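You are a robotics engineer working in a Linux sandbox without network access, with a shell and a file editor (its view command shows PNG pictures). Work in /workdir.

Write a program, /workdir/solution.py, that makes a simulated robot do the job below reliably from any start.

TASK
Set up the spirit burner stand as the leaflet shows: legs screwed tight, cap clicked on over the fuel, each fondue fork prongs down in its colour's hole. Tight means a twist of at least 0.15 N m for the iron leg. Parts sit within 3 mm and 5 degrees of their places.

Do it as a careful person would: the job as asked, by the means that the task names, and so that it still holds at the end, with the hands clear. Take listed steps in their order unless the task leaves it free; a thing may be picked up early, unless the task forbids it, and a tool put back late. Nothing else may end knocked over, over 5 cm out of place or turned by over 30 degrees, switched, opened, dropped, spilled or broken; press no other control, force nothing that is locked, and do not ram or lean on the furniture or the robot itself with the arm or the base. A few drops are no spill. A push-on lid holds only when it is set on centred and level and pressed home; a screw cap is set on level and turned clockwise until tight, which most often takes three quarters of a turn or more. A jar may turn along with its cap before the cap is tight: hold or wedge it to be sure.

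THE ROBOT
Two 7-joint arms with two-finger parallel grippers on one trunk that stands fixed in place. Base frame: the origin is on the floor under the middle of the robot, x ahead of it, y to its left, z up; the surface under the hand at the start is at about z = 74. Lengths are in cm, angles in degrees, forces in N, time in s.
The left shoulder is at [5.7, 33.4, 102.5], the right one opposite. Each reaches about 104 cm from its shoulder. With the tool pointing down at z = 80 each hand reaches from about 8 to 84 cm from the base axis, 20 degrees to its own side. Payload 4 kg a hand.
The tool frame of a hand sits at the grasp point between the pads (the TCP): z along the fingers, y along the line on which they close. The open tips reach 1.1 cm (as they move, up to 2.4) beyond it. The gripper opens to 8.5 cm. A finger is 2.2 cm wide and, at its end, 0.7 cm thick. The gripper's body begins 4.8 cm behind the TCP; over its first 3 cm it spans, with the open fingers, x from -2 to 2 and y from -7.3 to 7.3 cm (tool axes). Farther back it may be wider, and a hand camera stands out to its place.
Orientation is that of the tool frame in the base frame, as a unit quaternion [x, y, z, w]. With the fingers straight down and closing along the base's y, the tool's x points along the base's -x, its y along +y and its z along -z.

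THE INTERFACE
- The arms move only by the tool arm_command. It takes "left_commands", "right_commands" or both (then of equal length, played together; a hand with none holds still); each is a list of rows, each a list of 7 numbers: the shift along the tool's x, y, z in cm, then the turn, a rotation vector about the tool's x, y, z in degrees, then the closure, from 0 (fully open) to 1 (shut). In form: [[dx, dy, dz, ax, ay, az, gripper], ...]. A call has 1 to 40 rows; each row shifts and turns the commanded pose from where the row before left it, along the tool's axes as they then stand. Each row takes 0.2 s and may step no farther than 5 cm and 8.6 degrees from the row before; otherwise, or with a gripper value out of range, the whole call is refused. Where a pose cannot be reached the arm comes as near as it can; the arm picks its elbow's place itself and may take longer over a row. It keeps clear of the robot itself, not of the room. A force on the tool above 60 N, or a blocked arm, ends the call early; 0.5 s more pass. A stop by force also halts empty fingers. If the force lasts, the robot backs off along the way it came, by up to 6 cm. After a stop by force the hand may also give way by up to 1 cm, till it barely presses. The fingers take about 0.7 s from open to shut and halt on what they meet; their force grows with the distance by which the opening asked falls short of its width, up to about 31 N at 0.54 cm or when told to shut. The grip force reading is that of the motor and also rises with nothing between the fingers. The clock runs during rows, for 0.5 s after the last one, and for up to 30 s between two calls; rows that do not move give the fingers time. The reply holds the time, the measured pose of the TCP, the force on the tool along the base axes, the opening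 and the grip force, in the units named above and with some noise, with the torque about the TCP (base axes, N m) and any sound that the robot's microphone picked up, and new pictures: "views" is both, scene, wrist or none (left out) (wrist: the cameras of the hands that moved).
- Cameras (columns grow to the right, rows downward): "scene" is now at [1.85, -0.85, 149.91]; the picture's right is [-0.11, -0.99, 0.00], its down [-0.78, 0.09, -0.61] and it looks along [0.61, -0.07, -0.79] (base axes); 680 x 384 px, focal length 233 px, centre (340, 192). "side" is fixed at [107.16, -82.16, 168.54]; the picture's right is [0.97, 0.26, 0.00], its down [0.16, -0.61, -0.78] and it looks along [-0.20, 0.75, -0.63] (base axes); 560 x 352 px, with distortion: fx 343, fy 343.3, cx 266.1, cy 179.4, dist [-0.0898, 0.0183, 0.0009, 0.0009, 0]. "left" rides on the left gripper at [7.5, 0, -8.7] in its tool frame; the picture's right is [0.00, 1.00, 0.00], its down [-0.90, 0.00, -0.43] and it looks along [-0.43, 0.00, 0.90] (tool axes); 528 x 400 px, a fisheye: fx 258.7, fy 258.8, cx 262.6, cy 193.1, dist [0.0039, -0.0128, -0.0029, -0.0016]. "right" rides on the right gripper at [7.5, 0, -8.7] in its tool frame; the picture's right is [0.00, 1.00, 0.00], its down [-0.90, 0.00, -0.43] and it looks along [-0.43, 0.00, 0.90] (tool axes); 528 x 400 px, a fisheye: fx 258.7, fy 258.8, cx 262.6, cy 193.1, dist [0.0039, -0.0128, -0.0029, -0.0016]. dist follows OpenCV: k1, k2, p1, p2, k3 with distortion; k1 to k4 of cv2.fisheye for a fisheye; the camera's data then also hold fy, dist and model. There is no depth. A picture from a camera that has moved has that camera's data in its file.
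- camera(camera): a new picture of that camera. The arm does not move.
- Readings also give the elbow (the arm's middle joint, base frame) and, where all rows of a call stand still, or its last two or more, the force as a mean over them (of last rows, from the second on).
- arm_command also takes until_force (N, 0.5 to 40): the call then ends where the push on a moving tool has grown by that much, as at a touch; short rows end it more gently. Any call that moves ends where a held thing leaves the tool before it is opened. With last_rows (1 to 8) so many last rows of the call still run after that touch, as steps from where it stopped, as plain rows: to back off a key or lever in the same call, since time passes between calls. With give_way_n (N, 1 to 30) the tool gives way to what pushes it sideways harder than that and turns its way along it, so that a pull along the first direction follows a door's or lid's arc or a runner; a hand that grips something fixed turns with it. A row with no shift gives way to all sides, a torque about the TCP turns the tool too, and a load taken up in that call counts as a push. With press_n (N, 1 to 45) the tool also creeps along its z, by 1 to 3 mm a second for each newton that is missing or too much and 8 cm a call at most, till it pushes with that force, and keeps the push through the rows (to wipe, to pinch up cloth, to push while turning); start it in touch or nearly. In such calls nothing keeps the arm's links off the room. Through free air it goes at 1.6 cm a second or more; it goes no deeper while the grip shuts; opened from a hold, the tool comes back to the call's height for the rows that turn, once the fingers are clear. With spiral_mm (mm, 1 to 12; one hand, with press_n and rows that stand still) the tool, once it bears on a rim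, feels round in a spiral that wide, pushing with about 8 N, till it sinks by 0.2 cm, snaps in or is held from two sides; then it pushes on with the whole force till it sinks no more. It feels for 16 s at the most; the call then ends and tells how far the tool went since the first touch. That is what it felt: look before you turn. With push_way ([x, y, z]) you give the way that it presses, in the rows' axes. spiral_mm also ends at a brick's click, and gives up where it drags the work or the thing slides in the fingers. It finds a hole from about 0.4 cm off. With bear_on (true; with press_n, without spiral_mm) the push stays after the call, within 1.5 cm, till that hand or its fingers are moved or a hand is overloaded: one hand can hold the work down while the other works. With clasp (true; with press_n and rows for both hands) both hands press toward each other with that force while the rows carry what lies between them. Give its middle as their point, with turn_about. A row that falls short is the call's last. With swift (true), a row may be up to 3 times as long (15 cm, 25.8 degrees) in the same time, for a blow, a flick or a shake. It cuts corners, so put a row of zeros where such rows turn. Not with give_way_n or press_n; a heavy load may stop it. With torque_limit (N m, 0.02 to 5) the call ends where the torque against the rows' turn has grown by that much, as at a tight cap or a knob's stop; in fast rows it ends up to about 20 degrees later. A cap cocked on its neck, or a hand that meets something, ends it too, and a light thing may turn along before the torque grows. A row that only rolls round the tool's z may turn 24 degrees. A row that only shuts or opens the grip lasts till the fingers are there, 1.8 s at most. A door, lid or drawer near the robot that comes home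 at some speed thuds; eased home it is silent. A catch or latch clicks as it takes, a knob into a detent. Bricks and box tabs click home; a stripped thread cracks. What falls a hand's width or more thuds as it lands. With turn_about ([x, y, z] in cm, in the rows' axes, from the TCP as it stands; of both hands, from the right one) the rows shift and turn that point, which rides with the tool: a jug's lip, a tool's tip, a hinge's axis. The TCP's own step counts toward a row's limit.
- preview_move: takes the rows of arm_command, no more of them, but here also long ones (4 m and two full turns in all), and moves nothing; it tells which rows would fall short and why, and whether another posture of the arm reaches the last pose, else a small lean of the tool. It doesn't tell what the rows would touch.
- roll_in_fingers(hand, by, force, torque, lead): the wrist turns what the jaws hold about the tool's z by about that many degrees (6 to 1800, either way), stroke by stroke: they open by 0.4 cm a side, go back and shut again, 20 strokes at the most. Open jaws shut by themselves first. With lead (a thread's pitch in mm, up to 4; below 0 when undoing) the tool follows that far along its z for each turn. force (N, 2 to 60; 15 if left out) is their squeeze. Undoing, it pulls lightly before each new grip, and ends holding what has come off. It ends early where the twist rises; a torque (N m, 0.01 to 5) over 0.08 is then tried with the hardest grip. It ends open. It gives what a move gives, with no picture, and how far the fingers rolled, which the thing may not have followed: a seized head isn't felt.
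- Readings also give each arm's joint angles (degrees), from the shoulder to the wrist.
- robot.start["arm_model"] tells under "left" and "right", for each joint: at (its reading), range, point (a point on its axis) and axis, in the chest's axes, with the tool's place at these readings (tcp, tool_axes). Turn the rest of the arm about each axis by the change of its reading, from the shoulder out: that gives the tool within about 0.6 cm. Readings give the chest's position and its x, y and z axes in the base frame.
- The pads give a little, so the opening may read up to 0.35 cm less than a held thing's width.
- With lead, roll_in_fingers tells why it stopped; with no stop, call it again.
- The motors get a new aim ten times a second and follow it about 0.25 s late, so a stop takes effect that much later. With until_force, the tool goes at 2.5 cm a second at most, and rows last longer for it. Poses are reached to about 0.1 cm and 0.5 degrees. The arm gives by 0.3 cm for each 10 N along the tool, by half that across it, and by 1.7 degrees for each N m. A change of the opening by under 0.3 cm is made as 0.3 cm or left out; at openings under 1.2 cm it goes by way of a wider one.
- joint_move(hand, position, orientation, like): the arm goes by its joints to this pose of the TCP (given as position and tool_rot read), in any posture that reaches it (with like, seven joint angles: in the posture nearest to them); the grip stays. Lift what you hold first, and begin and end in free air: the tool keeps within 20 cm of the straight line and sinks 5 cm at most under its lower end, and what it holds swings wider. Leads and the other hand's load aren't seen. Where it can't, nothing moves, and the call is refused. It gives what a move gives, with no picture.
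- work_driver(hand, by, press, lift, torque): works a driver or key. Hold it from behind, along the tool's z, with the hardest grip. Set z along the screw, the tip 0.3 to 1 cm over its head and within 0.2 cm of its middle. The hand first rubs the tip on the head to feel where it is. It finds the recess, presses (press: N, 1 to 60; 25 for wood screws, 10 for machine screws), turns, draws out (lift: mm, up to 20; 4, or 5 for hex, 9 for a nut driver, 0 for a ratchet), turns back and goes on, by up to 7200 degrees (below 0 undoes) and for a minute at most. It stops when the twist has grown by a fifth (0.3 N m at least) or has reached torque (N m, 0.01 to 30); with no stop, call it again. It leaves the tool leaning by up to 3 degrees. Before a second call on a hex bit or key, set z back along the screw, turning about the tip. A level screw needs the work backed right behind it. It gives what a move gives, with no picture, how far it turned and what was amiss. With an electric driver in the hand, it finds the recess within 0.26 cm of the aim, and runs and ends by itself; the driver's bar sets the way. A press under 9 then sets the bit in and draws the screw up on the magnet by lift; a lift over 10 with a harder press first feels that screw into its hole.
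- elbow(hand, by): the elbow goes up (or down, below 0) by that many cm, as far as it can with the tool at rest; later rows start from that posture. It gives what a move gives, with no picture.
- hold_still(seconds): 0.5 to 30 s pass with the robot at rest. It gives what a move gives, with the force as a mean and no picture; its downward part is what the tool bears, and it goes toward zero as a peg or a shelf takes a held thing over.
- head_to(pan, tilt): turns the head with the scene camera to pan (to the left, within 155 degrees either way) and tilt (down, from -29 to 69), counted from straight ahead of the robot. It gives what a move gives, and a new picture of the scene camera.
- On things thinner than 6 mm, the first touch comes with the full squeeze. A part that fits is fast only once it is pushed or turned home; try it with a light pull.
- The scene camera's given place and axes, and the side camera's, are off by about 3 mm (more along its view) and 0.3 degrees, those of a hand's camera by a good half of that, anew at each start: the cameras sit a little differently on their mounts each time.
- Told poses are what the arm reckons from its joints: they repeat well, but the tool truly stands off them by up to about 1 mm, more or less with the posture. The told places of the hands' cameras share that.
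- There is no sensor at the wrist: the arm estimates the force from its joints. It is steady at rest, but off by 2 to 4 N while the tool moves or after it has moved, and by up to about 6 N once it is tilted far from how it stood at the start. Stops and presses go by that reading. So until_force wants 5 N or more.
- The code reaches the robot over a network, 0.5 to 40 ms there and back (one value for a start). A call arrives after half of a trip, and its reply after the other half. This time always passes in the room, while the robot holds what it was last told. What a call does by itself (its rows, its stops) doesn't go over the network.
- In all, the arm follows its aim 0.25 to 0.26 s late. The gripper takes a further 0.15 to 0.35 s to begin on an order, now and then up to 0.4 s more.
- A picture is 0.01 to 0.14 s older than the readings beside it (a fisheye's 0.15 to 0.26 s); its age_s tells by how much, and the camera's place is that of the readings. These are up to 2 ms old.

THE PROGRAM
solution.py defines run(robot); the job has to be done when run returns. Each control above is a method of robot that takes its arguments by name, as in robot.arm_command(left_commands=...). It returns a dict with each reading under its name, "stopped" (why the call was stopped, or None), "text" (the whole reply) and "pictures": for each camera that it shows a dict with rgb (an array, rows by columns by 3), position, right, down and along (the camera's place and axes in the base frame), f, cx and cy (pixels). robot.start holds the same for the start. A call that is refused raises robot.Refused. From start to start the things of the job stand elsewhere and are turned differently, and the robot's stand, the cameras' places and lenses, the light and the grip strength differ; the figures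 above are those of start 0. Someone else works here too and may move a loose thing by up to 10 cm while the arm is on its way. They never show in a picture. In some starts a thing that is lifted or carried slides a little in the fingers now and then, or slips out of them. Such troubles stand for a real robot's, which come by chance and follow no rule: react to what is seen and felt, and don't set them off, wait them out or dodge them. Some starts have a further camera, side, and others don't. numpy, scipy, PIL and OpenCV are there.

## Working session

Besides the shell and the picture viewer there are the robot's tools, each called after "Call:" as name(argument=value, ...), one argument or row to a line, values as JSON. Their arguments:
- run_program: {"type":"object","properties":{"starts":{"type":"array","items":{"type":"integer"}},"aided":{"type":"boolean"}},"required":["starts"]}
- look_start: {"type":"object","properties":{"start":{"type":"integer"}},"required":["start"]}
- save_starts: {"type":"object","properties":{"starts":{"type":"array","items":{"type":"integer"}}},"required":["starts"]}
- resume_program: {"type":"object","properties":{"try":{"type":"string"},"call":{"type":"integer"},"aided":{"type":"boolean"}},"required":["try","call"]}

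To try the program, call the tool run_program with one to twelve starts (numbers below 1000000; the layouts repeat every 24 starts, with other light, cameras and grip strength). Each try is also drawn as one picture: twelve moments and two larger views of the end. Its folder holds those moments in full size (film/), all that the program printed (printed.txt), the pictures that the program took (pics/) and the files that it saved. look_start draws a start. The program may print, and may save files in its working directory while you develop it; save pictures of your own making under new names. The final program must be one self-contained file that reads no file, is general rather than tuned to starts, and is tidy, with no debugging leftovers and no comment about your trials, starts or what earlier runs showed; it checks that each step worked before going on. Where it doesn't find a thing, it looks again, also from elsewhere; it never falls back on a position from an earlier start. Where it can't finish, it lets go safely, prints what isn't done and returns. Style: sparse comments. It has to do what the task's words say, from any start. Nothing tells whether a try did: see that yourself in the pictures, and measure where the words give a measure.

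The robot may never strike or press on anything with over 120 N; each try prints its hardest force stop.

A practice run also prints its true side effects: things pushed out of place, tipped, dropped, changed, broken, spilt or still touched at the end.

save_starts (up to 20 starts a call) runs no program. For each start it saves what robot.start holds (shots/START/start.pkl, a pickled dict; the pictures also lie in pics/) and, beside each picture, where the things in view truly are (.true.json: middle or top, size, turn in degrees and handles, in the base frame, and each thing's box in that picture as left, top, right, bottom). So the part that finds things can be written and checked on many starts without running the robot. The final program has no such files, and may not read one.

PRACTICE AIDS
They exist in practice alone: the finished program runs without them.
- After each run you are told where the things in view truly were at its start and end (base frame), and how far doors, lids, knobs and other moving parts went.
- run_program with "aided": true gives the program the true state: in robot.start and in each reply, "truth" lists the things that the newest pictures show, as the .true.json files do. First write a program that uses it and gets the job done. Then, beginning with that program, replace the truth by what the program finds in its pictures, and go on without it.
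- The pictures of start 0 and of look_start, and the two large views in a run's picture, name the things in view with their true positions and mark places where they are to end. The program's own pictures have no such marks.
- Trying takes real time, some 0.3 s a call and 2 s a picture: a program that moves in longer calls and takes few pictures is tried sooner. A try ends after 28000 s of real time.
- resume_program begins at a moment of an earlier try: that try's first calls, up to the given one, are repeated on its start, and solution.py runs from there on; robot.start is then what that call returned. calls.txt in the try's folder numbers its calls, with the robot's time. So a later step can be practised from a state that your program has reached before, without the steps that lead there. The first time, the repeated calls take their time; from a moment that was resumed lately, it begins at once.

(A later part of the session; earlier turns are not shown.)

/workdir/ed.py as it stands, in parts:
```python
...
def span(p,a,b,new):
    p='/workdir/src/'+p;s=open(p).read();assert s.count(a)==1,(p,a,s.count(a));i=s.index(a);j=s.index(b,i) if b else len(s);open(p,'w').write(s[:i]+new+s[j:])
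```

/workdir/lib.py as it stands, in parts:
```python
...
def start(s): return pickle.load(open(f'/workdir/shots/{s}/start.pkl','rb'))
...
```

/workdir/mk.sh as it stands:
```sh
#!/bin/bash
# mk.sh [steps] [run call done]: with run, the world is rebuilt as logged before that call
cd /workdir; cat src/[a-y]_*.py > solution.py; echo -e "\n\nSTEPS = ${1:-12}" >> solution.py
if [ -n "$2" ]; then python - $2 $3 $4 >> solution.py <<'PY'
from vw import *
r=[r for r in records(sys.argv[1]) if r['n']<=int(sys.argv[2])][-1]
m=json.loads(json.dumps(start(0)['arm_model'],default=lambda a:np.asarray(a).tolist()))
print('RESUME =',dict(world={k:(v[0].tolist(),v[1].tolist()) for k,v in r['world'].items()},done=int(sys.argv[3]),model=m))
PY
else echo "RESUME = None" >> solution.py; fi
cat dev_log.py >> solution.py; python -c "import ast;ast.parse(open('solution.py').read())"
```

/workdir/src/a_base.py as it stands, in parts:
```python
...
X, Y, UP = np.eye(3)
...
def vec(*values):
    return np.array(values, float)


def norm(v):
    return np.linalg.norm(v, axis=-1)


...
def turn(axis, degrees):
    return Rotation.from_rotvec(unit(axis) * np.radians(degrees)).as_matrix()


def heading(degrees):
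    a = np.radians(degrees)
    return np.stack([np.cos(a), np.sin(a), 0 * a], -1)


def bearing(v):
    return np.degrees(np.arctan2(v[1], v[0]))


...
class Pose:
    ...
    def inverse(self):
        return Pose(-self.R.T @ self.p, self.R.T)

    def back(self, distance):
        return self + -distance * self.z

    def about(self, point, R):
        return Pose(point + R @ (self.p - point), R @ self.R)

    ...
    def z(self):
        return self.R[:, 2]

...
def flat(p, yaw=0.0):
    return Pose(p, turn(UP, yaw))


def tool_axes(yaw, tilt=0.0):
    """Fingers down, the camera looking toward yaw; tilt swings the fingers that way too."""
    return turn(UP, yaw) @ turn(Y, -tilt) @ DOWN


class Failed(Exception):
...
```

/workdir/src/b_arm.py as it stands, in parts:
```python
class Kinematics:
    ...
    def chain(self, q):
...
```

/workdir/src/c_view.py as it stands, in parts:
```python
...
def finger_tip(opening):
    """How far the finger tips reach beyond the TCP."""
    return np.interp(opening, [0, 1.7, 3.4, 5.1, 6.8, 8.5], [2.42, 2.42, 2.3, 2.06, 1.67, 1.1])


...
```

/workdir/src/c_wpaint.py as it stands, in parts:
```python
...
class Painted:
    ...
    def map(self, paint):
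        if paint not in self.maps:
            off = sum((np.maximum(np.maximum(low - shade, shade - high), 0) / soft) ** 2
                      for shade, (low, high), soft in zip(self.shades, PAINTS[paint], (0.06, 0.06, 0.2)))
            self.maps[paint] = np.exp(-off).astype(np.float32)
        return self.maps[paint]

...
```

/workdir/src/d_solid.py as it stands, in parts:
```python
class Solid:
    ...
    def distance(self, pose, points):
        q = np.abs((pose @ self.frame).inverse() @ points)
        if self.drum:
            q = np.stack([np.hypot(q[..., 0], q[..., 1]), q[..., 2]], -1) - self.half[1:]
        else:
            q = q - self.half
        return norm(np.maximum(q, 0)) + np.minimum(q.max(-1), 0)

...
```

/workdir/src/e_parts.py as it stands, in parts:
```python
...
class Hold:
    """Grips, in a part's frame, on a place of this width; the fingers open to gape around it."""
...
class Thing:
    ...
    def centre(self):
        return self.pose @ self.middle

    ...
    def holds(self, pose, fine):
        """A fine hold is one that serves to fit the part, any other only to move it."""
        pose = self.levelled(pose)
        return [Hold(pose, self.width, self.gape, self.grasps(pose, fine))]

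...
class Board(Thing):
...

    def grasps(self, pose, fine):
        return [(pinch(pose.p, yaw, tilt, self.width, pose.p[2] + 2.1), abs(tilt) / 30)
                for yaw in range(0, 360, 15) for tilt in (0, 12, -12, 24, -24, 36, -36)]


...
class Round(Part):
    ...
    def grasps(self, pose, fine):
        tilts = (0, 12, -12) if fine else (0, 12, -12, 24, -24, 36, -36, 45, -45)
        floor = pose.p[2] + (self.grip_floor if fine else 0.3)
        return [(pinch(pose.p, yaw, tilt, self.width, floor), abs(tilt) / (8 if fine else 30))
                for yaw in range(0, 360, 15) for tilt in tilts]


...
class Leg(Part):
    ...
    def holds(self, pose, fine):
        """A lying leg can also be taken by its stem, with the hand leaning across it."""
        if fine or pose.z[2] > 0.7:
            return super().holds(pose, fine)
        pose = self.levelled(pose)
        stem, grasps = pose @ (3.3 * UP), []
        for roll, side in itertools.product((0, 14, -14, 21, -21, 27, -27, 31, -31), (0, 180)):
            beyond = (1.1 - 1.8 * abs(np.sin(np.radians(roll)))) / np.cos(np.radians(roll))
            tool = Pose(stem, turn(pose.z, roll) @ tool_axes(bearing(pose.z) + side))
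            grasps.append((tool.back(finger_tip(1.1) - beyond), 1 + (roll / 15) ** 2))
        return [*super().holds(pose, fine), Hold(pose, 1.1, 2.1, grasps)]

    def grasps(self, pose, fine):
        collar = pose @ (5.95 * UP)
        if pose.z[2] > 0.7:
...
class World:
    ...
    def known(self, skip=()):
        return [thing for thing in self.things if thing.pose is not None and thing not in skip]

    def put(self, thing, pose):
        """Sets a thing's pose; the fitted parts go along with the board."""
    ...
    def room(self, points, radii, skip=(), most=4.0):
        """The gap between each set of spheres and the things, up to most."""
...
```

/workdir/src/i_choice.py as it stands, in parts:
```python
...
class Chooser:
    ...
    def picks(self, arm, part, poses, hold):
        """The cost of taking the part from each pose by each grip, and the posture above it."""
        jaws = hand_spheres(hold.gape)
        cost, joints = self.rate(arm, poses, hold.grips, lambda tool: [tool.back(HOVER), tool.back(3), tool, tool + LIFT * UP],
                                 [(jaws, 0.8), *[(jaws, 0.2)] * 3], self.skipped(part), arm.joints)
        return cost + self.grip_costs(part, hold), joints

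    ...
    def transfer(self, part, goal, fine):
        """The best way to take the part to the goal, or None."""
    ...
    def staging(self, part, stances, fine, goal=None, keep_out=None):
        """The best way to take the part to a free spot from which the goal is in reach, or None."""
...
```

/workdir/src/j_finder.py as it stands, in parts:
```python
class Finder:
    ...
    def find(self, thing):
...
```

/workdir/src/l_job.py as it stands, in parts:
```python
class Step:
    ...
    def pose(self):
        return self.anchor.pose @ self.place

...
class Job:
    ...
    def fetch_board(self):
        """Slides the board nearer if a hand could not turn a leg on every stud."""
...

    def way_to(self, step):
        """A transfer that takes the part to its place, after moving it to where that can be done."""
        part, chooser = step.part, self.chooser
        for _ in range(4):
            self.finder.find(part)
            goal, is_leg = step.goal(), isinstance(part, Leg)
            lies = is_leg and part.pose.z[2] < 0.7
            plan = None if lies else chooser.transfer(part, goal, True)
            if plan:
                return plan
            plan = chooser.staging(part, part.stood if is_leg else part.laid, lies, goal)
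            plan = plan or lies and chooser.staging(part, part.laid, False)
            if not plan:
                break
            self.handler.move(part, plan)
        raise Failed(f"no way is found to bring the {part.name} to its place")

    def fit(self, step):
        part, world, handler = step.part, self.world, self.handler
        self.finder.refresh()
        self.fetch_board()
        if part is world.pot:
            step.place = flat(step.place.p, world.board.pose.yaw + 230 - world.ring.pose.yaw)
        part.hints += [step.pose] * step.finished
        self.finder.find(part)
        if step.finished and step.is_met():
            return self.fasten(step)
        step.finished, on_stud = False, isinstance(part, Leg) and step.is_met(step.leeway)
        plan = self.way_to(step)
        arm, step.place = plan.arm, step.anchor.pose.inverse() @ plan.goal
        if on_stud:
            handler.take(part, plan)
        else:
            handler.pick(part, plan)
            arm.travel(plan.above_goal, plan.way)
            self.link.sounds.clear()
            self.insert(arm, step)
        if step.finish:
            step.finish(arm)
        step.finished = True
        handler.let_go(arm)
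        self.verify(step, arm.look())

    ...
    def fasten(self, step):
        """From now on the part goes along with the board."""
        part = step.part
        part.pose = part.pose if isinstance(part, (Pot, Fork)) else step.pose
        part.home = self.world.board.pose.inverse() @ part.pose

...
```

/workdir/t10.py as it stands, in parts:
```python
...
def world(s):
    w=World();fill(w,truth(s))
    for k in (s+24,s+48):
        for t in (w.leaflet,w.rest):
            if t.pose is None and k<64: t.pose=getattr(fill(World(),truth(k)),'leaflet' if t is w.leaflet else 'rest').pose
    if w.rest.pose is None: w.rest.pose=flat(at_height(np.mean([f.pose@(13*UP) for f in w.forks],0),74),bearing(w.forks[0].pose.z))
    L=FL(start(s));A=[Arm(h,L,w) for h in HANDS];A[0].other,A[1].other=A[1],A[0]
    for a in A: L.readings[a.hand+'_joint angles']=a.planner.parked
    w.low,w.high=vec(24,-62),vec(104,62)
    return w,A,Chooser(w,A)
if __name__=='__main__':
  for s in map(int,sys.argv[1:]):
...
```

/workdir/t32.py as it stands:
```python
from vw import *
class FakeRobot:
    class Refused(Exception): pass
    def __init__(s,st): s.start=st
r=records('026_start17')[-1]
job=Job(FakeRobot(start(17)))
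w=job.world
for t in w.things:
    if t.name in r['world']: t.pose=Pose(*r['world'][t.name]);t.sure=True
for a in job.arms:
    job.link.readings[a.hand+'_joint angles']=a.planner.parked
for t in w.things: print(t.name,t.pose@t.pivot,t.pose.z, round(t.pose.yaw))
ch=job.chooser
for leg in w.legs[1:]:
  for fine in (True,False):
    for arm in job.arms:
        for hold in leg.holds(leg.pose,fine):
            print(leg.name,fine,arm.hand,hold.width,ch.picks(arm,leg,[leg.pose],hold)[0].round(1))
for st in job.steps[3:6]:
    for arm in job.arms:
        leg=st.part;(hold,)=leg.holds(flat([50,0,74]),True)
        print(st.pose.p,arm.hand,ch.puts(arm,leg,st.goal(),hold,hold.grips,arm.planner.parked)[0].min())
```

```bash
cd /workdir && cat > t33.py <<'E'
from t10 import *
for s in range(24):
    w,A,C=world(s)
    print(s,'board',w.board.pose.p[:2].round(),round(w.board.pose.yaw),'leaf',w.leaflet.pose.p[:2].round() if w.leaflet.pose else None,'rest',w.rest.pose.p[:2].round(),round(bearing(w.forks[0].pose.z)),' '.join(f'{t.name[-3:]}:{t.centre[0]:.0f},{t.centre[1]:.0f}' for t in w.parts[:8] if t.pose))
E
python t33.py
```

```text
0 board [66. 13.] -96 leaf None rest [ 55. -20.] 171 cup:77,-16 tin:90,-22 cap:72,-34 g 1:40,19 g 2:51,5 g 3:83,14 ing:46,38 lon:80,46
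1 board [62. -3.] -175 leaf [ 41. -10.] rest [71. 23.] -2 cup:51,20 tin:52,28 cap:40,31 g 1:80,-8 g 2:73,-30 g 3:54,-51 ing:71,-48 lon:40,-45
2 board [63. -6.] 91 leaf [42. -3.] rest [72. 24.] -17 cup:48,3 tin:44,24 cap:57,42 g 1:78,-2 g 2:82,-17 g 3:69,-22 ing:76,-35 lon:50,-43
3 board [53.  2.] 8 leaf None rest [ 52. -21.] -171 cup:78,-37 tin:80,-16 cap:59,-44 g 1:45,19 g 2:39,23 g 3:57,21 ing:58,41 lon:82,41
4 board [60. -0.] 99 leaf None rest [ 61. -24.] -173 cup:55,-43 tin:76,-42 cap:82,-28 g 1:32,8 g 2:58,36 g 3:77,13 ing:43,35 lon:76,34
5 board [71. -2.] -89 leaf [46. -4.] rest [62. 19.] 2 cup:67,37 tin:80,28 cap:53,35 g 1:86,11 g 2:52,1 g 3:54,-13 ing:79,-38 lon:44,-42
6 board [70. -8.] 90 leaf [46. -4.] rest [66. 22.] 8 cup:53,-2 tin:74,37 cap:46,31 g 1:68,-24 g 2:52,-13 g 3:89,-13 ing:86,-40 lon:48,-48
7 board [78. -8.] -12 leaf [ 45. -14.] rest [72. 14.] -7 cup:53,9 tin:46,13 cap:50,22 g 1:58,-10 g 2:55,-22 g 3:68,-32 ing:66,-48 lon:48,-47
8 board [46.  5.] -2 leaf None rest [ 54. -22.] -173 cup:72,8 tin:75,-12 cap:78,-31 g 1:74,26 g 2:40,20 g 3:74,16 ing:49,36 lon:80,49
9 board [56. -2.] 19 leaf [41. -6.] rest [70. 24.] -3 cup:48,22 tin:34,25 cap:58,38 g 1:84,-0 g 2:62,-34 g 3:63,-20 ing:74,-37 lon:47,-41
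10 board [52.  7.] -115 leaf None rest [ 53. -24.] -175 cup:72,-28 tin:79,-23 cap:62,-42 g 1:73,6 g 2:52,34 g 3:72,21 ing:58,48 lon:81,43
11 board [56.  8.] 162 leaf None rest [ 64. -14.] -180 cup:84,-13 tin:49,-29 cap:68,-33 g 1:66,41 g 2:76,24 g 3:83,41 ing:48,41 lon:80,59
12 board [65. -0.] 173 leaf [41. -4.] rest [73. 28.] -6 cup:49,17 tin:49,26 cap:38,25 g 1:90,-21 g 2:73,-21 g 3:55,-18 ing:65,-41 lon:38,-41
13 board [62. -5.] 87 leaf [41. -4.] rest [70. 24.] -1 cup:41,30 tin:76,41 cap:46,-2 g 1:86,-5 g 2:75,-24 g 3:57,-24 ing:79,-41 lon:42,-39
14 board [52.  6.] -82 leaf None rest [ 53. -24.] 171 cup:75,-8 tin:72,-20 cap:80,-33 g 1:39,22 g 2:68,14 g 3:70,3 ing:47,37 lon:83,41
15 board [44.  6.] -60 leaf None rest [ 58. -25.] 172 cup:66,-12 tin:75,-32 cap:53,-40 g 1:79,22 g 2:39,26 g 3:49,26 ing:48,42 lon:77,43
16 board [54. -3.] 97 leaf None rest [ 57. -25.] -176 cup:71,-10 tin:84,-29 cap:78,-42 g 1:57,21 g 2:71,6 g 3:39,22 ing:46,44 lon:80,40
17 board [ 64. -13.] 90 leaf [45. -4.] rest [71. 19.] -3 cup:52,37 tin:70,34 cap:30,23 g 1:81,3 g 2:83,-26 g 3:50,-13 ing:65,-33 lon:49,-40
18 board [56. -5.] 128 leaf None rest [ 64. -29.] -179 cup:75,-45 tin:88,-36 cap:63,-44 g 1:76,17 g 2:61,19 g 3:77,-4 ing:57,40 lon:83,40
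19 board [59. -6.] 39 leaf [43. -3.] rest [70. 27.] -12 cup:48,19 tin:48,30 cap:38,27 g 1:84,-10 g 2:70,-25 g 3:51,-24 ing:77,-45 lon:50,-42
20 board [51. -5.] -41 leaf None rest [ 53. -35.] -179 cup:74,-50 tin:72,-42 cap:76,-32 g 1:57,17 g 2:43,20 g 3:70,20 ing:61,35 lon:86,30
21 board [59. -6.] 172 leaf None rest [ 66. -29.] -180 cup:81,-12 tin:84,-32 cap:60,-46 g 1:62,17 g 2:45,17 g 3:75,14 ing:54,41 lon:83,36
22 board [60.  0.] 89 leaf None rest [ 50. -24.] 158 cup:77,18 tin:77,-4 cap:75,-38 g 1:38,20 g 2:65,24 g 3:42,8 ing:61,39 lon:85,45
23 board [62.  4.] -93 leaf None rest [ 63. -27.] -174 cup:91,-28 tin:79,4 cap:58,-44 g 1:76,20 g 2:61,25 g 3:47,-1 ing:55,41 lon:81,43
```

```bash
cd /workdir && cat > dry.py <<'E'
# dry.py first last: plans whole jobs on disturbed layouts, with parts teleported
from t10 import *
class FakeRobot:
    class Refused(Exception): pass
    def __init__(s,st): s.start=st
def make(seed):
    s=seed%24;rng=np.random.default_rng(seed);w0,_,_=world(s)
    job=Job(FakeRobot(start(s)));w=job.world;w.low,w.high=vec(24,-62),vec(104,66)
    for a in job.arms: job.link.readings[a.hand+'_joint angles']=a.planner.parked
    for t,u in zip(w.things,w0.things): t.pose,t.sure=u.pose,True
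    for t in [*w.legs,w.cup,w.tin,w.cap,w.ring,w.pot]:
        old=t.pose;c=t.centre
        for _ in range(60):
            sh=(rng.random()<.35)*rng.uniform(2,8)*heading(rng.uniform(0,360))
            p=old.about(c,turn(UP,rng.uniform(0,360) if isinstance(t,(Leg,Ring)) else rng.normal(0,15)))+sh
            P=p@t.skin
            if w.room(P[None],0.,[t])[0]>1.5 and (p@t.middle)[0]<max(c[0],88) and (P[:,:2]>w.low+2).all() and (P[:,:2]<w.high).all(): t.pose=p;break
    trail=[]
    def move(part,plan): trail.append(f'{plan.arm.hand[0].upper()}:{part.name[-5:]}>');part.pose=plan.goal
    def drag(plan): trail.append('DRAG');w.put(w.board,plan.goal)
    job.handler.move,job.handler.drag=move,drag
    job.finder.find=lambda t:None
    return job,trail
def play(seed,upto=12):
    job,trail=make(seed);w=job.world;t0=time.process_time();bad=None
    for step in job.steps[:upto]:
        try:
            job.fetch_board()
            if step.part is w.pot: step.place=flat(step.place.p,w.board.pose.yaw+230-w.ring.pose.yaw)
            plan=job.way_to(step)
            step.place=step.anchor.pose.inverse()@plan.goal;step.part.pose=plan.goal;job.fasten(step);trail.append(plan.arm.hand[0])
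        except Failed as e:
            bad=f'FAIL {e} at {step.part.centre.round()} dir {bearing(step.part.pose.z):.0f}';break
    return job,trail,bad,time.process_time()-t0
def one(seed):
    job,trail,bad,t=play(seed,int(os.environ.get('UPTO',12)))
    return f"{seed} {' '.join(trail)} {bad or ''} {t:.0f}s"
if __name__=='__main__':
    from multiprocessing import Pool
    seeds=range(int(sys.argv[1]),int(sys.argv[2])) if len(sys.argv)==3 else list(map(int,sys.argv[2:]))
    for l in Pool(2).imap(one,seeds): print(l,flush=True)
E
timeout 560 python dry.py 0 72 > /tmp/dry0.txt; wc -l /tmp/dry0.txt; grep FAIL /tmp/dry0.txt; head -8 /tmp/dry0.txt
```

```text
50 /tmp/dry0.txt
0 DRAG r R:l tin> l r L:leg 1> l R:leg 2> L:leg 2> l L:leg 3> l l l l l l l  14s
1 r l r R:leg 1> R:leg 1> r R:leg 2> R:leg 2> r R:leg 3> r r r L: fork> l L: fork> l L: fork> L: fork> l L: fork> l  43s
2 r r l R:leg 1> R:leg 1> r R:leg 2> r R:leg 3> l r r L: fork> r L: fork> r L: fork> l L: fork> l  35s
3 r r r R:leg 1> l L:leg 2> l L:leg 3> l l l l l l l  22s
4 r r r L:leg 1> l L:leg 2> r L:leg 3> l l l l l l r  17s
5 R:leg 3> DRAG l l l L:leg 1> r L:leg 2> r R:leg 3> L:leg 3> r r r L: fork> r L: fork> r L: fork> r L: fork> r  34s
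6 R:r cup> DRAG r l l R:leg 1> R:leg 1> r R:leg 2> R:leg 2> r R:leg 3> r r r L: fork> l L: fork> l L: fork> l L: fork> l  20s
7 R:leg 1> DRAG r r r L:leg 1> r R:leg 2> L:leg 2> r R:leg 3> r r r R: fork> r L: fork> l L: fork> l L: fork> l  29s
```

```bash
cd /workdir && cat > t34.py <<'E'
# share of random lying poses (within reach limits of layouts) with no grip at all
from dry import *
def one(s):
    job,_=make(s);w=job.world;rng=np.random.default_rng(s);ch=job.chooser;out=[]
    job.fetch_board()
    for part in (w.legs[0],w.cup,w.cap,w.ring,w.pot):
      old=part.pose;n=0
      for _ in range(3000):
        if n>=(40 if isinstance(part,Leg) else 8): break
        c=vec(rng.uniform(30,92),rng.uniform(-55,55),old.p[2])
        p=old.about(old@part.middle,turn(UP,rng.uniform(0,360)));p=p+(c-p@part.middle)*[1,1,0]
        gap=w.room((p@part.skin)[None],0.,[part])[0]
        reach=min(norm((c-a.planner.chain.points[1])[:2]) for a in job.arms)
        if gap<1.5 or reach>86 or (gap>=4 and reach<76): continue
        n+=1;part.pose=p
        def ok(): return any(np.isfinite(ch.picks(a,part,[p],h)[0]).any() for a in job.arms for h in part.holds(p,False))
        why=''
        if not ok():
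            why='far'
            for t in w.known([part]):
                keep,t.pose=t.pose,None
                if ok(): why=t.name
                t.pose=keep
                if why!='far': break
        out.append((part.name,round(reach),round(gap,1),why))
      part.pose=old
    return out
if __name__=='__main__':
    from multiprocessing import Pool
    from collections import Counter
    R=sum(Pool(2).map(one,range(0,24,2)),[])
    for name in sorted({r[0] for r in R}):
        rs=[r for r in R if r[0]==name];print(name,len(rs),Counter(r[3] for r in rs))
        print('   far:',sorted(r[1] for r in rs if r[3]=='far'),'blocked:',sorted(r[2] for r in rs if r[3] not in('','far')))
E
time timeout 560 python t34.py
```

```text
burner cap 96 Counter({'': 96})
   far: [] blocked: []
burner cup 96 Counter({'': 95, 'caquelon': 1})
   far: [] blocked: [np.float64(1.9)]
caquelon 96 Counter({'': 92, 'far': 4})
   far: [84, 85, 86, 86] blocked: []
leg 1 480 Counter({'': 465, 'caquelon': 7, 'fuel tin': 3, 'far': 2, 'red fork': 1, 'leg 2': 1, 'burner cap': 1})
   far: [86, 86] blocked: [np.float64(1.5), np.float64(1.5), np.float64(1.5), np.float64(1.6), np.float64(1.8), np.float64(1.9), np.float64(1.9), np.float64(1.9), np.float64(2.0), np.float64(2.0), np.float64(2.2), np.float64(3.6), np.float64(3.6)]
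pot ring 96 Counter({'': 93, 'far': 2, 'burner cap': 1})
   far: [86, 86] blocked: [np.float64(1.6)]
real	0m32.312s
user	0m58.513s
sys	0m0.389s
```

```bash
cd /workdir && cat ed.py && cat > /tmp/e1.py <<'E'
from ed import *
span('src/e_parts.py','''        stem, grasps = pose @ (3.3 * UP), []''','''    def grasps(self, pose, fine):
        collar =''','''        stem, grasps = pose @ (3.3 * UP), []
        for roll, tilt, side in itertools.product((0, 14, -14, 21, -21, 27, -27, 31, -31), (0, 18, -18), (0, 180)):
            R = turn(pose.z, roll) @ tool_axes(bearing(pose.z) + side, tilt)
            beyond = (1.1 - np.abs(R[2, :2]) @ [1.1, 1.8]) / -R[2, 2]
            if beyond > -0.05:
                grasps.append((Pose(stem, R).back(finger_tip(1.1) - beyond), 1 + (roll / 15) ** 2 + abs(tilt) / 9))
        return [*super().holds(pose, fine), Hold(pose, 1.1, 2.1, grasps)]

''')
E
python /tmp/e1.py; sed -n '/class Leg/,/class Fork/p' src/e_parts.py | tail -32; python t32.py | tail -22
```

```text
def sub(p,a,b,n=1):
    p='/workdir/src/'+p;s=open(p).read();assert s.count(a)>=1,(p,a);assert n!=1 or s.count(a)==1,(p,a,s.count(a));open(p,'w').write(s.replace(a,b))
def span(p,a,b,new):
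    p='/workdir/src/'+p;s=open(p).read();assert s.count(a)==1,(p,a,s.count(a));i=s.index(a);j=s.index(b,i) if b else len(s);open(p,'w').write(s[:i]+new+s[j:])
        edges[brass, 9:] = np.tile([0.2, 0, -1], 3)
        return edges[(behind < 0) | on_brass & ~brass]

    def laid(self, spot):
        return [lying(spot + 1.25 * UP - 5 * heading(yaw), yaw) @ flat([0, 0, 0], roll)
                for yaw in range(0, 360, 30) for roll in (0, 24, -24)]

    def holds(self, pose, fine):
        """A lying leg can also be taken by its stem, with the hand leaning across it."""
        if fine or pose.z[2] > 0.7:
            return super().holds(pose, fine)
        pose = self.levelled(pose)
        stem, grasps = pose @ (3.3 * UP), []
        for roll, side in itertools.product((0, 14, -14, 21, -21, 27, -27, 31, -31), (0, 180)):
            beyond = (1.1 - 1.8 * abs(np.sin(np.radians(roll)))) / np.cos(np.radians(roll))
            tool = Pose(stem, turn(pose.z, roll) @ tool_axes(bearing(pose.z) + side))
            grasps.append((tool.back(finger_tip(1.1) - beyond), 1 + (roll / 15) ** 2))
        return [*super().holds(pose, fine), Hold(pose, 1.1, 2.1, grasps)]

    def grasps(self, pose, fine):
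        collar = pose @ (5.95 * UP)
        if pose.z[2] > 0.7:
            return [(Pose(collar, tool_axes(yaw, tilt)).back(1.4), abs(tilt) / 30)
                    for yaw in range(0, 360, 15) for tilt in ((0,) if fine else (0, 15, -15, 30, -30, 45, -45))]
        yaw, found = bearing(pose.z), []
        for tilt, side in itertools.product((45, 35, 25) if fine else range(-45, 46, 15), (0, 1)):
            tool = pinch(collar, yaw + 180 * side, tilt * (2 * side - 1), self.width, collar[2] - 1.1)
            found.append((tool, abs(tilt - 40 * fine) / 30))
        return found


class Fork(Part):
red fork [75.495 12.659 76.1  ] [ 0.999 -0.047  0.   ] -78
yellow fork [75.747 16.881 76.1  ] [ 0.999 -0.049 -0.   ] -93
green fork [75.933 21.062 76.1  ] [ 0.999 -0.046 -0.   ] 130
blue fork [76.064 25.071 76.1  ] [ 0.999 -0.05  -0.   ] -168
leg 2 True left 2.48 [[inf inf inf inf inf inf]]
leg 2 True right 2.48 [[inf inf inf inf inf inf]]
leg 2 False left 2.48 [[inf inf inf inf inf inf inf inf inf inf inf inf inf inf]]
leg 2 False left 1.1 [[inf inf inf inf inf inf inf inf inf inf inf inf inf inf inf inf inf inf]]
leg 2 False right 2.48 [[inf inf inf inf inf inf inf inf inf inf inf inf inf inf]]
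leg 2 False right 1.1 [[inf inf inf inf inf inf inf inf inf inf inf inf inf inf inf inf inf inf]]
leg 3 True left 2.48 [[inf inf inf inf inf inf]]
leg 3 True right 2.48 [[inf inf inf inf inf inf]]
leg 3 False left 2.48 [[inf inf inf inf inf inf inf inf inf inf inf inf inf inf]]
leg 3 False left 1.1 [[inf inf inf inf inf inf inf inf inf inf inf inf inf inf inf inf inf inf]]
leg 3 False right 2.48 [[3.9 3.4 2.9 3.  inf inf inf inf inf inf inf inf inf inf]]
leg 3 False right 1.1 [[inf inf 3.3 3.4 inf inf 4.3 4.4 inf inf 5.6 5.7 inf inf 6.7 6.8 inf inf]]
[ 57.968 -13.059  76.   ] left 1.857282004148134
[ 57.968 -13.059  76.   ] right 1.3863069694114696
[ 67.556 -18.622  76.   ] left inf
[ 67.556 -18.622  76.   ] right 1.4518525288509636
[67.58  -7.537 76.   ] left inf
[67.58  -7.537 76.   ] right 1.5773057033110423Traceback (most recent call last):
  File "/tmp/e1.py", line 2, in <module>
    span('src/e_parts.py','''        stem, grasps = pose @ (3.3 * UP), []''','''    def grasps(self, pose, fine):
    ~~~~^^^^^^^^^^^^^^^^^^^^^^^^^^^^^^^^^^^^^^^^^^^^^^^^^^^^^^^^^^^^^^^^^^^^^^^^^^^^^^^^^^^^^^^^^^^^^^^^^^^^^^^^^
            collar =''','''        stem, grasps = pose @ (3.3 * UP), []
            ^^^^^^^^^^^^^^^^^^^^^^^^^^^^^^^^^^^^^^^^^^^^^^^^^^^^^^^^^^^
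    ...<6 lines>...
    
    
    ''')
    ^^^^
  File "/workdir/ed.py", line 4, in span
    p='/workdir/src/'+p;s=open(p).read();assert s.count(a)==1,(p,a,s.count(a));i=s.index(a);j=s.index(b,i) if b else len(s);open(p,'w').write(s[:i]+new+s[j:])
                          ~~~~^^^
FileNotFoundError: [Errno 2] No such file or directory: '/workdir/src/src/e_parts.py'
```

```bash
cd /workdir && sed -i "s#src/e_parts.py#e_parts.py#" /tmp/e1.py && PYTHONPATH=. python /tmp/e1.py; python t32.py | sed -n '17,24p'; cat >> t32.py <<'E'
leg=w.legs[1];arm=job.arms[0]
for t in w.known([leg]):
    keep,t.pose=t.pose,None
    c=[ch.picks(arm,leg,[leg.pose],h)[0].min() for h in leg.holds(leg.pose,False)]
    if np.isfinite(c).any(): print('without',t.name,c)
    t.pose=keep
E
python t32.py | grep without
```

```text
leg 2 True right 2.48 [[inf inf inf inf inf inf]]
leg 2 False left 2.48 [[inf inf inf inf inf inf inf inf inf inf inf inf inf inf]]
leg 2 False left 1.1 [[inf inf inf inf inf inf inf inf inf inf inf inf inf inf inf 5.9 5.8 inf inf inf inf inf inf inf inf inf inf 6.8 6.6 inf inf inf inf inf inf inf inf inf inf 8.2 8.1
  inf inf inf inf inf]]
leg 2 False right 2.48 [[inf inf inf inf inf inf inf inf inf inf inf inf inf inf]]
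leg 2 False right 1.1 [[inf inf inf inf inf inf inf inf inf inf inf inf inf inf 6.2 inf inf 6.1 inf inf inf inf inf inf inf inf inf inf inf inf inf inf inf inf inf inf inf inf inf inf inf
  inf inf inf inf inf]]
leg 3 True left 2.48 [[inf inf inf inf inf inf]]
without board [np.float64(inf), np.float64(4.4986501664066925)]
without leaflet [np.float64(inf), np.float64(5.751750563943457)]
without fork rest [np.float64(inf), np.float64(5.751750563943457)]
without burner cup [np.float64(inf), np.float64(5.751750563943457)]
without fuel tin [np.float64(inf), np.float64(5.751750563943457)]
without burner cap [np.float64(inf), np.float64(5.751750563943457)]
without leg 1 [np.float64(inf), np.float64(5.751750563943457)]
without leg 3 [np.float64(inf), np.float64(5.751750563943457)]
without pot ring [np.float64(inf), np.float64(5.751750563943457)]
without caquelon [np.float64(inf), np.float64(5.751750563943457)]
without red fork [np.float64(inf), np.float64(5.751750563943457)]
without yellow fork [np.float64(inf), np.float64(5.751750563943457)]
without green fork [np.float64(inf), np.float64(5.751750563943457)]
without blue fork [np.float64(inf), np.float64(5.751750563943457)]
```

```bash
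cd /workdir && cat > /tmp/e2.py <<'E'
from ed import *
span('l_job.py','''    def way_to(self, step):''','''    def fit(self, step):''','''    def way_to(self, step):
        """A transfer that takes the part to its place, after moving it to where that can be done."""
        part, chooser = step.part, self.chooser
        for _ in range(7):
            self.finder.find(part)
            goal, is_leg = step.goal(), isinstance(part, Leg)
            lies = is_leg and part.pose.z[2] < 0.7
            plan = None if lies else chooser.transfer(part, goal, True)
            if plan:
                return plan
            plan = chooser.staging(part, part.stood if is_leg else part.laid, lies, goal)
            plan = plan or lies and chooser.staging(part, part.laid, False)
            if plan:
                self.handler.move(part, plan)
            elif not self.make_room(part, step.pose.p):
                break
        raise Failed(f"no way is found to bring the {part.name} to its place")

    def make_room(self, part, place):
        """Moves away the loose part that is nearest to this one or to its place; tells whether it could."""
        def gap(points):
            return np.minimum(norm((points - part.centre)[..., :2]), norm((points - place)[..., :2])).min(-1) - 13

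        loose = [other for other in self.world.known([part]) if isinstance(other, Part) and other.home is None]
        for other in sorted(loose, key=lambda other: gap(other.pose @ other.skin)):
            plan = gap(other.pose @ other.skin) < 0 and self.chooser.staging(other, other.laid, False, keep_out=gap)
            if plan:
                self.handler.move(other, plan)
                return True
        return False

''')
E
PYTHONPATH=. python /tmp/e2.py; cat > t35.py <<'E'
# stress: the part of a step lies close to something, or far; whole way_to is planned
from dry import *
def one(seed):
    job,trail=make(seed);w=job.world;rng=np.random.default_rng(seed);ch=job.chooser;out=[]
    job.fetch_board()
    for step in job.steps[:8]:
        part=step.part
        if step.part is w.pot: step.place=flat(step.place.p,w.board.pose.yaw+230-w.ring.pose.yaw)
        old=part.pose
        for _ in range(6000):
            c=vec(rng.uniform(30,92),rng.uniform(-55,55),old.p[2])
            p=old.about(old@part.middle,turn(UP,rng.uniform(0,360)));p=p+(c-p@part.middle)*[1,1,0]
            gap=w.room((p@part.skin)[None],0.,[part])[0]
            reach=min(norm((c-a.planner.chain.points[1])[:2]) for a in job.arms)
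            if gap<1. or reach>86 or gap>=3.9: continue
            part.pose=p
            if not any(np.isfinite(ch.picks(a,part,[p],h)[0]).any() for a in job.arms for h in part.holds(p,False)): break
            if _>600: break
        trail.clear();t0=time.time()
        try: plan=job.way_to(step);step.place=step.anchor.pose.inverse()@plan.goal;bad=''
        except Failed as e:
            near=min(w.known([part]),key=lambda t:min(s.distance(t.pose,part.pose@part.skin).min() for s in t.solids))
            bad=f'FAIL at {part.centre.round()} dir {bearing(part.pose.z):.0f} near {near.name}'
        out.append(f"{seed} {part.name} reach {reach:.0f} gap {gap:.1f} {' '.join(trail)} {bad} {time.time()-t0:.0f}s")
        part.pose=step.pose;job.fasten(step)
    return '\n'.join(out)
if __name__=='__main__':
    from multiprocessing import Pool
    for l in Pool(2).imap(one,range(int(sys.argv[1]),int(sys.argv[2]))): print(l,flush=True)
E
timeout 560 python t35.py 0 24 > /tmp/s.txt; wc -l /tmp/s.txt; grep FAIL /tmp/s.txt; grep -v FAIL /tmp/s.txt | head -30
```

```text
160 /tmp/s.txt
0 caquelon reach 85 gap 2.5  FAIL at [85.  1. 77.] dir 0 near board 0s
1 caquelon reach 84 gap 3.1 L: fork> FAIL at [88. 12. 77.] dir 0 near fork rest 3s
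2 caquelon reach 85 gap 2.5 L: fork> L: fork> FAIL at [91. 28. 77.] dir 0 near fork rest 2s
3 leg 1 reach 68 gap 1.2  FAIL at [71. 14. 75.] dir -38 near board 0s
5 fuel tin reach 83 gap 1.0  FAIL at [87. 15. 75.] dir 0 near leg 1 0s
6 caquelon reach 84 gap 3.1  FAIL at [84.  2. 77.] dir 0 near board 0s
7 burner cup reach 86 gap 1.6 R:leg 2> FAIL at [87. -7. 75.] dir 0 near board 2s
7 fuel tin reach 79 gap 1.1  FAIL at [ 84. -19.  75.] dir 0 near board 0s
7 burner cap reach 81 gap 1.1  FAIL at [ 85. -16.  75.] dir 0 near board 0s
7 leg 1 reach 85 gap 2.7 L: fork> FAIL at [ 88. -10.  75.] dir -85 near board 1s
7 leg 2 reach 80 gap 1.1  FAIL at [ 84. -16.  75.] dir 88 near board 0s
7 leg 3 reach 84 gap 1.4 L: fork> FAIL at [84.  1. 75.] dir -19 near fork rest 1s
7 caquelon reach 84 gap 1.6  FAIL at [ 89. -21.  77.] dir 0 near board 0s
9 leg 2 reach 81 gap 3.3 R:leg 3> R:uelon> FAIL at [80. -2. 75.] dir 88 near board 5s
9 caquelon reach 83 gap 2.4  FAIL at [84.  5. 77.] dir 0 near board 0s
12 leg 1 reach 74 gap 1.2 R:leg 3> FAIL at [74.  7. 75.] dir 85 near board 3s
12 leg 2 reach 74 gap 1.2  FAIL at [74.  4. 75.] dir 88 near board 0s
12 caquelon reach 85 gap 3.7 L: fork> L: fork> FAIL at [91. 40. 77.] dir 0 near fork rest 2s
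13 leg 1 reach 76 gap 1.2 L: fork> L: fork> L: fork> FAIL at [79. 13. 75.] dir -142 near fork rest 3s
13 leg 3 reach 71 gap 1.3  FAIL at [ 74. -13.  75.] dir 78 near board 0s
13 caquelon reach 84 gap 2.9  FAIL at [85.  7. 77.] dir 0 near fork rest 0s
17 caquelon reach 85 gap 1.1 L: fork> L: fork> L: fork> FAIL at [89. 14. 77.] dir 0 near fork rest 3s
19 burner cup reach 78 gap 1.6  FAIL at [78.  4. 75.] dir 0 near board 0s
19 caquelon reach 84 gap 2.4  FAIL at [86. -6. 77.] dir 0 near board 0s
0 burner cup reach 70 gap 1.2   0s
0 fuel tin reach 62 gap 2.5   0s
0 burner cap reach 75 gap 1.7 L:uelon>  3s
0 leg 1 reach 38 gap 2.8 L:leg 1>  2s
0 leg 2 reach 63 gap 1.0 R:leg 2> L:leg 2>  2s
0 leg 3 reach 42 gap 1.3 R:uelon> R:leg 3>  4s
0 pot ring reach 67 gap 1.5   0s
1 burner cup reach 31 gap 1.3 R:uelon>  3s
1 fuel tin reach 49 gap 2.2   0s
1 burner cap reach 50 gap 1.2   0s
1 leg 1 reach 77 gap 1.1 L: fork> L: fork> L:leg 1> L:leg 1>  4s
1 leg 2 reach 59 gap 1.3 R:uelon> R:leg 2>  3s
1 leg 3 reach 29 gap 1.7 R:uelon> R:leg 3> R:leg 3>  6s
1 pot ring reach 65 gap 1.8   0s
2 burner cup reach 76 gap 2.3   0s
2 fuel tin reach 74 gap 1.2   0s
2 burner cap reach 52 gap 1.6   0s
2 leg 1 reach 49 gap 1.3 R:uelon> R:leg 1>  4s
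2 leg 2 reach 32 gap 1.3 R:uelon> R:leg 2> R:leg 2>  6s
2 leg 3 reach 49 gap 1.3 R:uelon> L:leg 3>  4s
2 pot ring reach 44 gap 1.6   0s
3 burner cup reach 83 gap 1.4 L:uelon> L:r cup>  5s
3 fuel tin reach 74 gap 1.9 L:uelon>  3s
3 burner cap reach 32 gap 1.4 R:uelon>  3s
3 leg 2 reach 63 gap 1.1 R:uelon> R:leg 2> R:leg 2>  4s
3 leg 3 reach 52 gap 1.5 R:uelon> R:leg 3>  3s
3 pot ring reach 77 gap 1.5   0s
3 caquelon reach 70 gap 2.2   0s
4 burner cup reach 71 gap 1.4 L:uelon>  2s
4 fuel tin reach 46 gap 3.7   0s
```

```bash
cd /workdir && grep -h "slipped" runs/*/log.txt | sed 's/.*the \(.*\) slipped.*/\1/' | sort | uniq -c; grep "LANDED" runs/*/log.txt | cut -c1-200; grep -h "left the tool" runs/*/log.txt | sed 's/.*stopped//' | cut -c1-60 | sort | uniq -c
```

```text
      2 burner cap
      3 burner cup
      4 caquelon
      1 fuel tin
      2 green fork
      5 leg 1
      2 leg 2
      9 leg 3
      2 pot ring
      2 yellow fork
runs/024_start12/log.txt:[386s c284]   LANDED [('iron leg', [89.7, -21.3, 75.3], 90), ('iron leg', [72.9, -20.7, 75.3], 90), ('iron leg', [55.0, -17.7, 75.3], 90)]
runs/024_start6/log.txt:[1439s c806]   LANDED [('green dipping fork', [59.3, 16.4, 76.3], 96)]
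runs/024_start8/log.txt:[362s c252]   LANDED [('iron leg', [73.6, 25.7, 75.3], 90), ('iron leg', [40.2, 21.6, 75.3], 90), ('iron leg', [74.1, 15.9, 75.3], 90)]
runs/024_start8/log.txt:[713s c405]   LANDED [('iron leg', [73.6, 25.7, 75.3], 90), ('iron leg', [45.7, 11.2, 80.7], 0), ('iron leg', [68.8, 9.8, 75.3], 90)]
runs/024_start9/log.txt:[780s c400]   LANDED [('iron leg', [52.0, -7.5, 80.7], 0), ('iron leg', [53.9, 3.5, 80.7], 0), ('iron leg', [63.2, -19.6, 75.3], 90)]
runs/024_start9/log.txt:[872s c465]   LANDED [('iron leg', [52.0, -7.5, 80.7], 0), ('iron leg', [53.9, 3.5, 80.7], 0), ('iron leg', [58.2, -17.9, 78.7], 0)]
runs/025_start11/log.txt:[1043s c525]   LANDED [('pot ring', [47.7, 30.9, 74.7], 0)]
runs/025_start4/log.txt:[287s c218]   LANDED [('iron leg', [31.8, 8.0, 75.3], 90), ('iron leg', [53.0, 33.3, 75.3], 90), ('iron leg', [76.9, 13.4, 75.3], 90)]
runs/025_start4/log.txt:[871s c395]   LANDED [('iron leg', [64.2, -5.2, 80.7], 0), ('iron leg', [53.9, -1.2, 80.7], 0), ('iron leg', [76.9, 13.4, 75.3], 90)]
runs/025_start4/log.txt:[1242s c579]   LANDED [('small caquelon', [71.0, 31.8, 77.4], 0)]
runs/025_start9/log.txt:[506s c272]   LANDED [('iron leg', [84.4, 0.0, 75.3], 90), ('iron leg', [54.1, 3.7, 80.7], 0), ('iron leg', [63.2, -19.6, 75.3], 90)]
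runs/026_start17/log.txt:[172s c130]   LANDED [('fuel tin', [70.2, 33.5, 75.4], 0)]
runs/026_start18/log.txt:[812s c449]   LANDED [('iron leg', [62.1, -7.6, 80.7], 0), ('iron leg', [51.2, -9.3, 80.7], 0), ('iron leg', [60.3, 7.2, 78.7], 0)]
runs/026_start18/log.txt:[1220s c657]   LANDED [('yellow dipping fork', [65.2, -24.5, 76.1], 90)]
runs/026_start20/log.txt:[303s c216]   LANDED [('iron leg', [56.6, 17.3, 75.3], 90), ('iron leg', [42.9, 20.0, 75.3], 90), ('iron leg', [69.6, 19.7, 75.3], 90)]
runs/026_start20/log.txt:[840s c443]   LANDED [('iron leg', [52.6, 20.3, 75.3], 90), ('iron leg', [54.9, 0.0, 80.7], 0), ('iron leg', [44.4, -3.6, 80.7], 0)]
runs/026_start20/log.txt:[888s c476]   LANDED [('iron leg', [53.6, 12.8, 75.3], 90), ('iron leg', [54.9, 0.0, 80.7], 0), ('iron leg', [44.4, -3.6, 80.7], 0)]
runs/026_start21/log.txt:[211s c147]   LANDED [('burner cup', [58.5, -6.1, 77.2], 0)]
runs/026_start22/log.txt:[754s c378]   LANDED [('iron leg', [38.4, 19.5, 75.3], 90), ('iron leg', [53.4, 0.4, 80.7], 0), ('iron leg', [62.9, -5.3, 80.7], 0)]
runs/026_start9/log.txt:[122s c88]   LANDED [('burner cup', [52.2, 18.2, 75.2], 0)]
     11  (left hand): the held thing left the tool; the commanded po
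      3  (right hand): the held thing left the tool; the commanded p
      1  in row 2 (left hand): the held thing left the tool; the com
      4  in row 5 (left hand): the held thing left the tool; the com
      4  in row 5 (right hand): the held thing left the tool; the co
```

```bash
cd /workdir && seeds=$(python -c "print(*[s+24*k for k in range(3,13) for s in (1,2,5,6,7,9,12,13,17,19)])"); (UPTO=6 python dry.py x $seeds > /tmp/dry1.txt 2>&1 &) ; sleep 575; wc -l /tmp/dry1.txt; grep FAIL /tmp/dry1.txt
```

```text
100 /tmp/dry1.txt
```

```bash
cd /workdir && ./mk.sh 12 && cat t20.py t21.py
```

```text
from vw import *
for d in sorted(glob.glob(f'runs/{sys.argv[1]}_*')):
    R=records(d[5:]+'/../'+d[5:]) if False else None
    f=open(d+'/views.pkl','rb');last={}
    while True:
        try: r=pickle.load(f)
        except EOFError: break
        for t in r['truth'] or []: last[t['name']]=t
    print(d[5:],[(n.split()[0],t['tilt']) for n,t in last.items() if 'dipping' in n or 'caq' in n or 'ring' in n])
print(last['red dipping fork'])
from vw import *
for d in sorted(glob.glob(f'runs/{sys.argv[1]}_*')):
    f=open(d+'/views.pkl','rb');R=[]
    while True:
        try: r=pickle.load(f)
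        except EOFError: break
        r.pop('png');r.pop('free');R.append(r)
    log=open(d+'/log.txt').read().split('\n')
    for l in log:
        if 'LOWERED' in l and 'fork' in l:
            n=int(l.split(' c')[1].split(']')[0]);name=l.split('LOWERED ')[1].split(' fork')[0]
            r=[r for r in R if r['n']<n and r['name']=='board'][-1]
            p=Pose(*r['world'][name+' fork']);t=[t for t in r['truth'] if t['name'].startswith(name)]
            if p.z[2]<.9 or not t: continue
            t=t[0];off=p.inverse()@np.array(t['centre'])
            nx=[r2 for r2 in R if r2['n']>n and r2['name']==name+' fork'][0];t2=[t for t in nx['truth'] if t['name'].startswith(name)]
            hole=Pose(*r['world']['board'])@Board.holes[name]
            end=((np.array(t2[0]['centre'])-hole)@p.R)[:2].round(1).tolist()+[t2[0]['tilt']] if t2 else None
            print(d[9:],n,name,'err',(off-[0,0,11]).round(2),'tilt true',t['tilt'],'est %.1f'%np.degrees(p.z@unit(p.R[:,0]*[1,1,0])),'|',l.split('fork')[1].split('off')[0],l.split('F')[1],'end',end)
```

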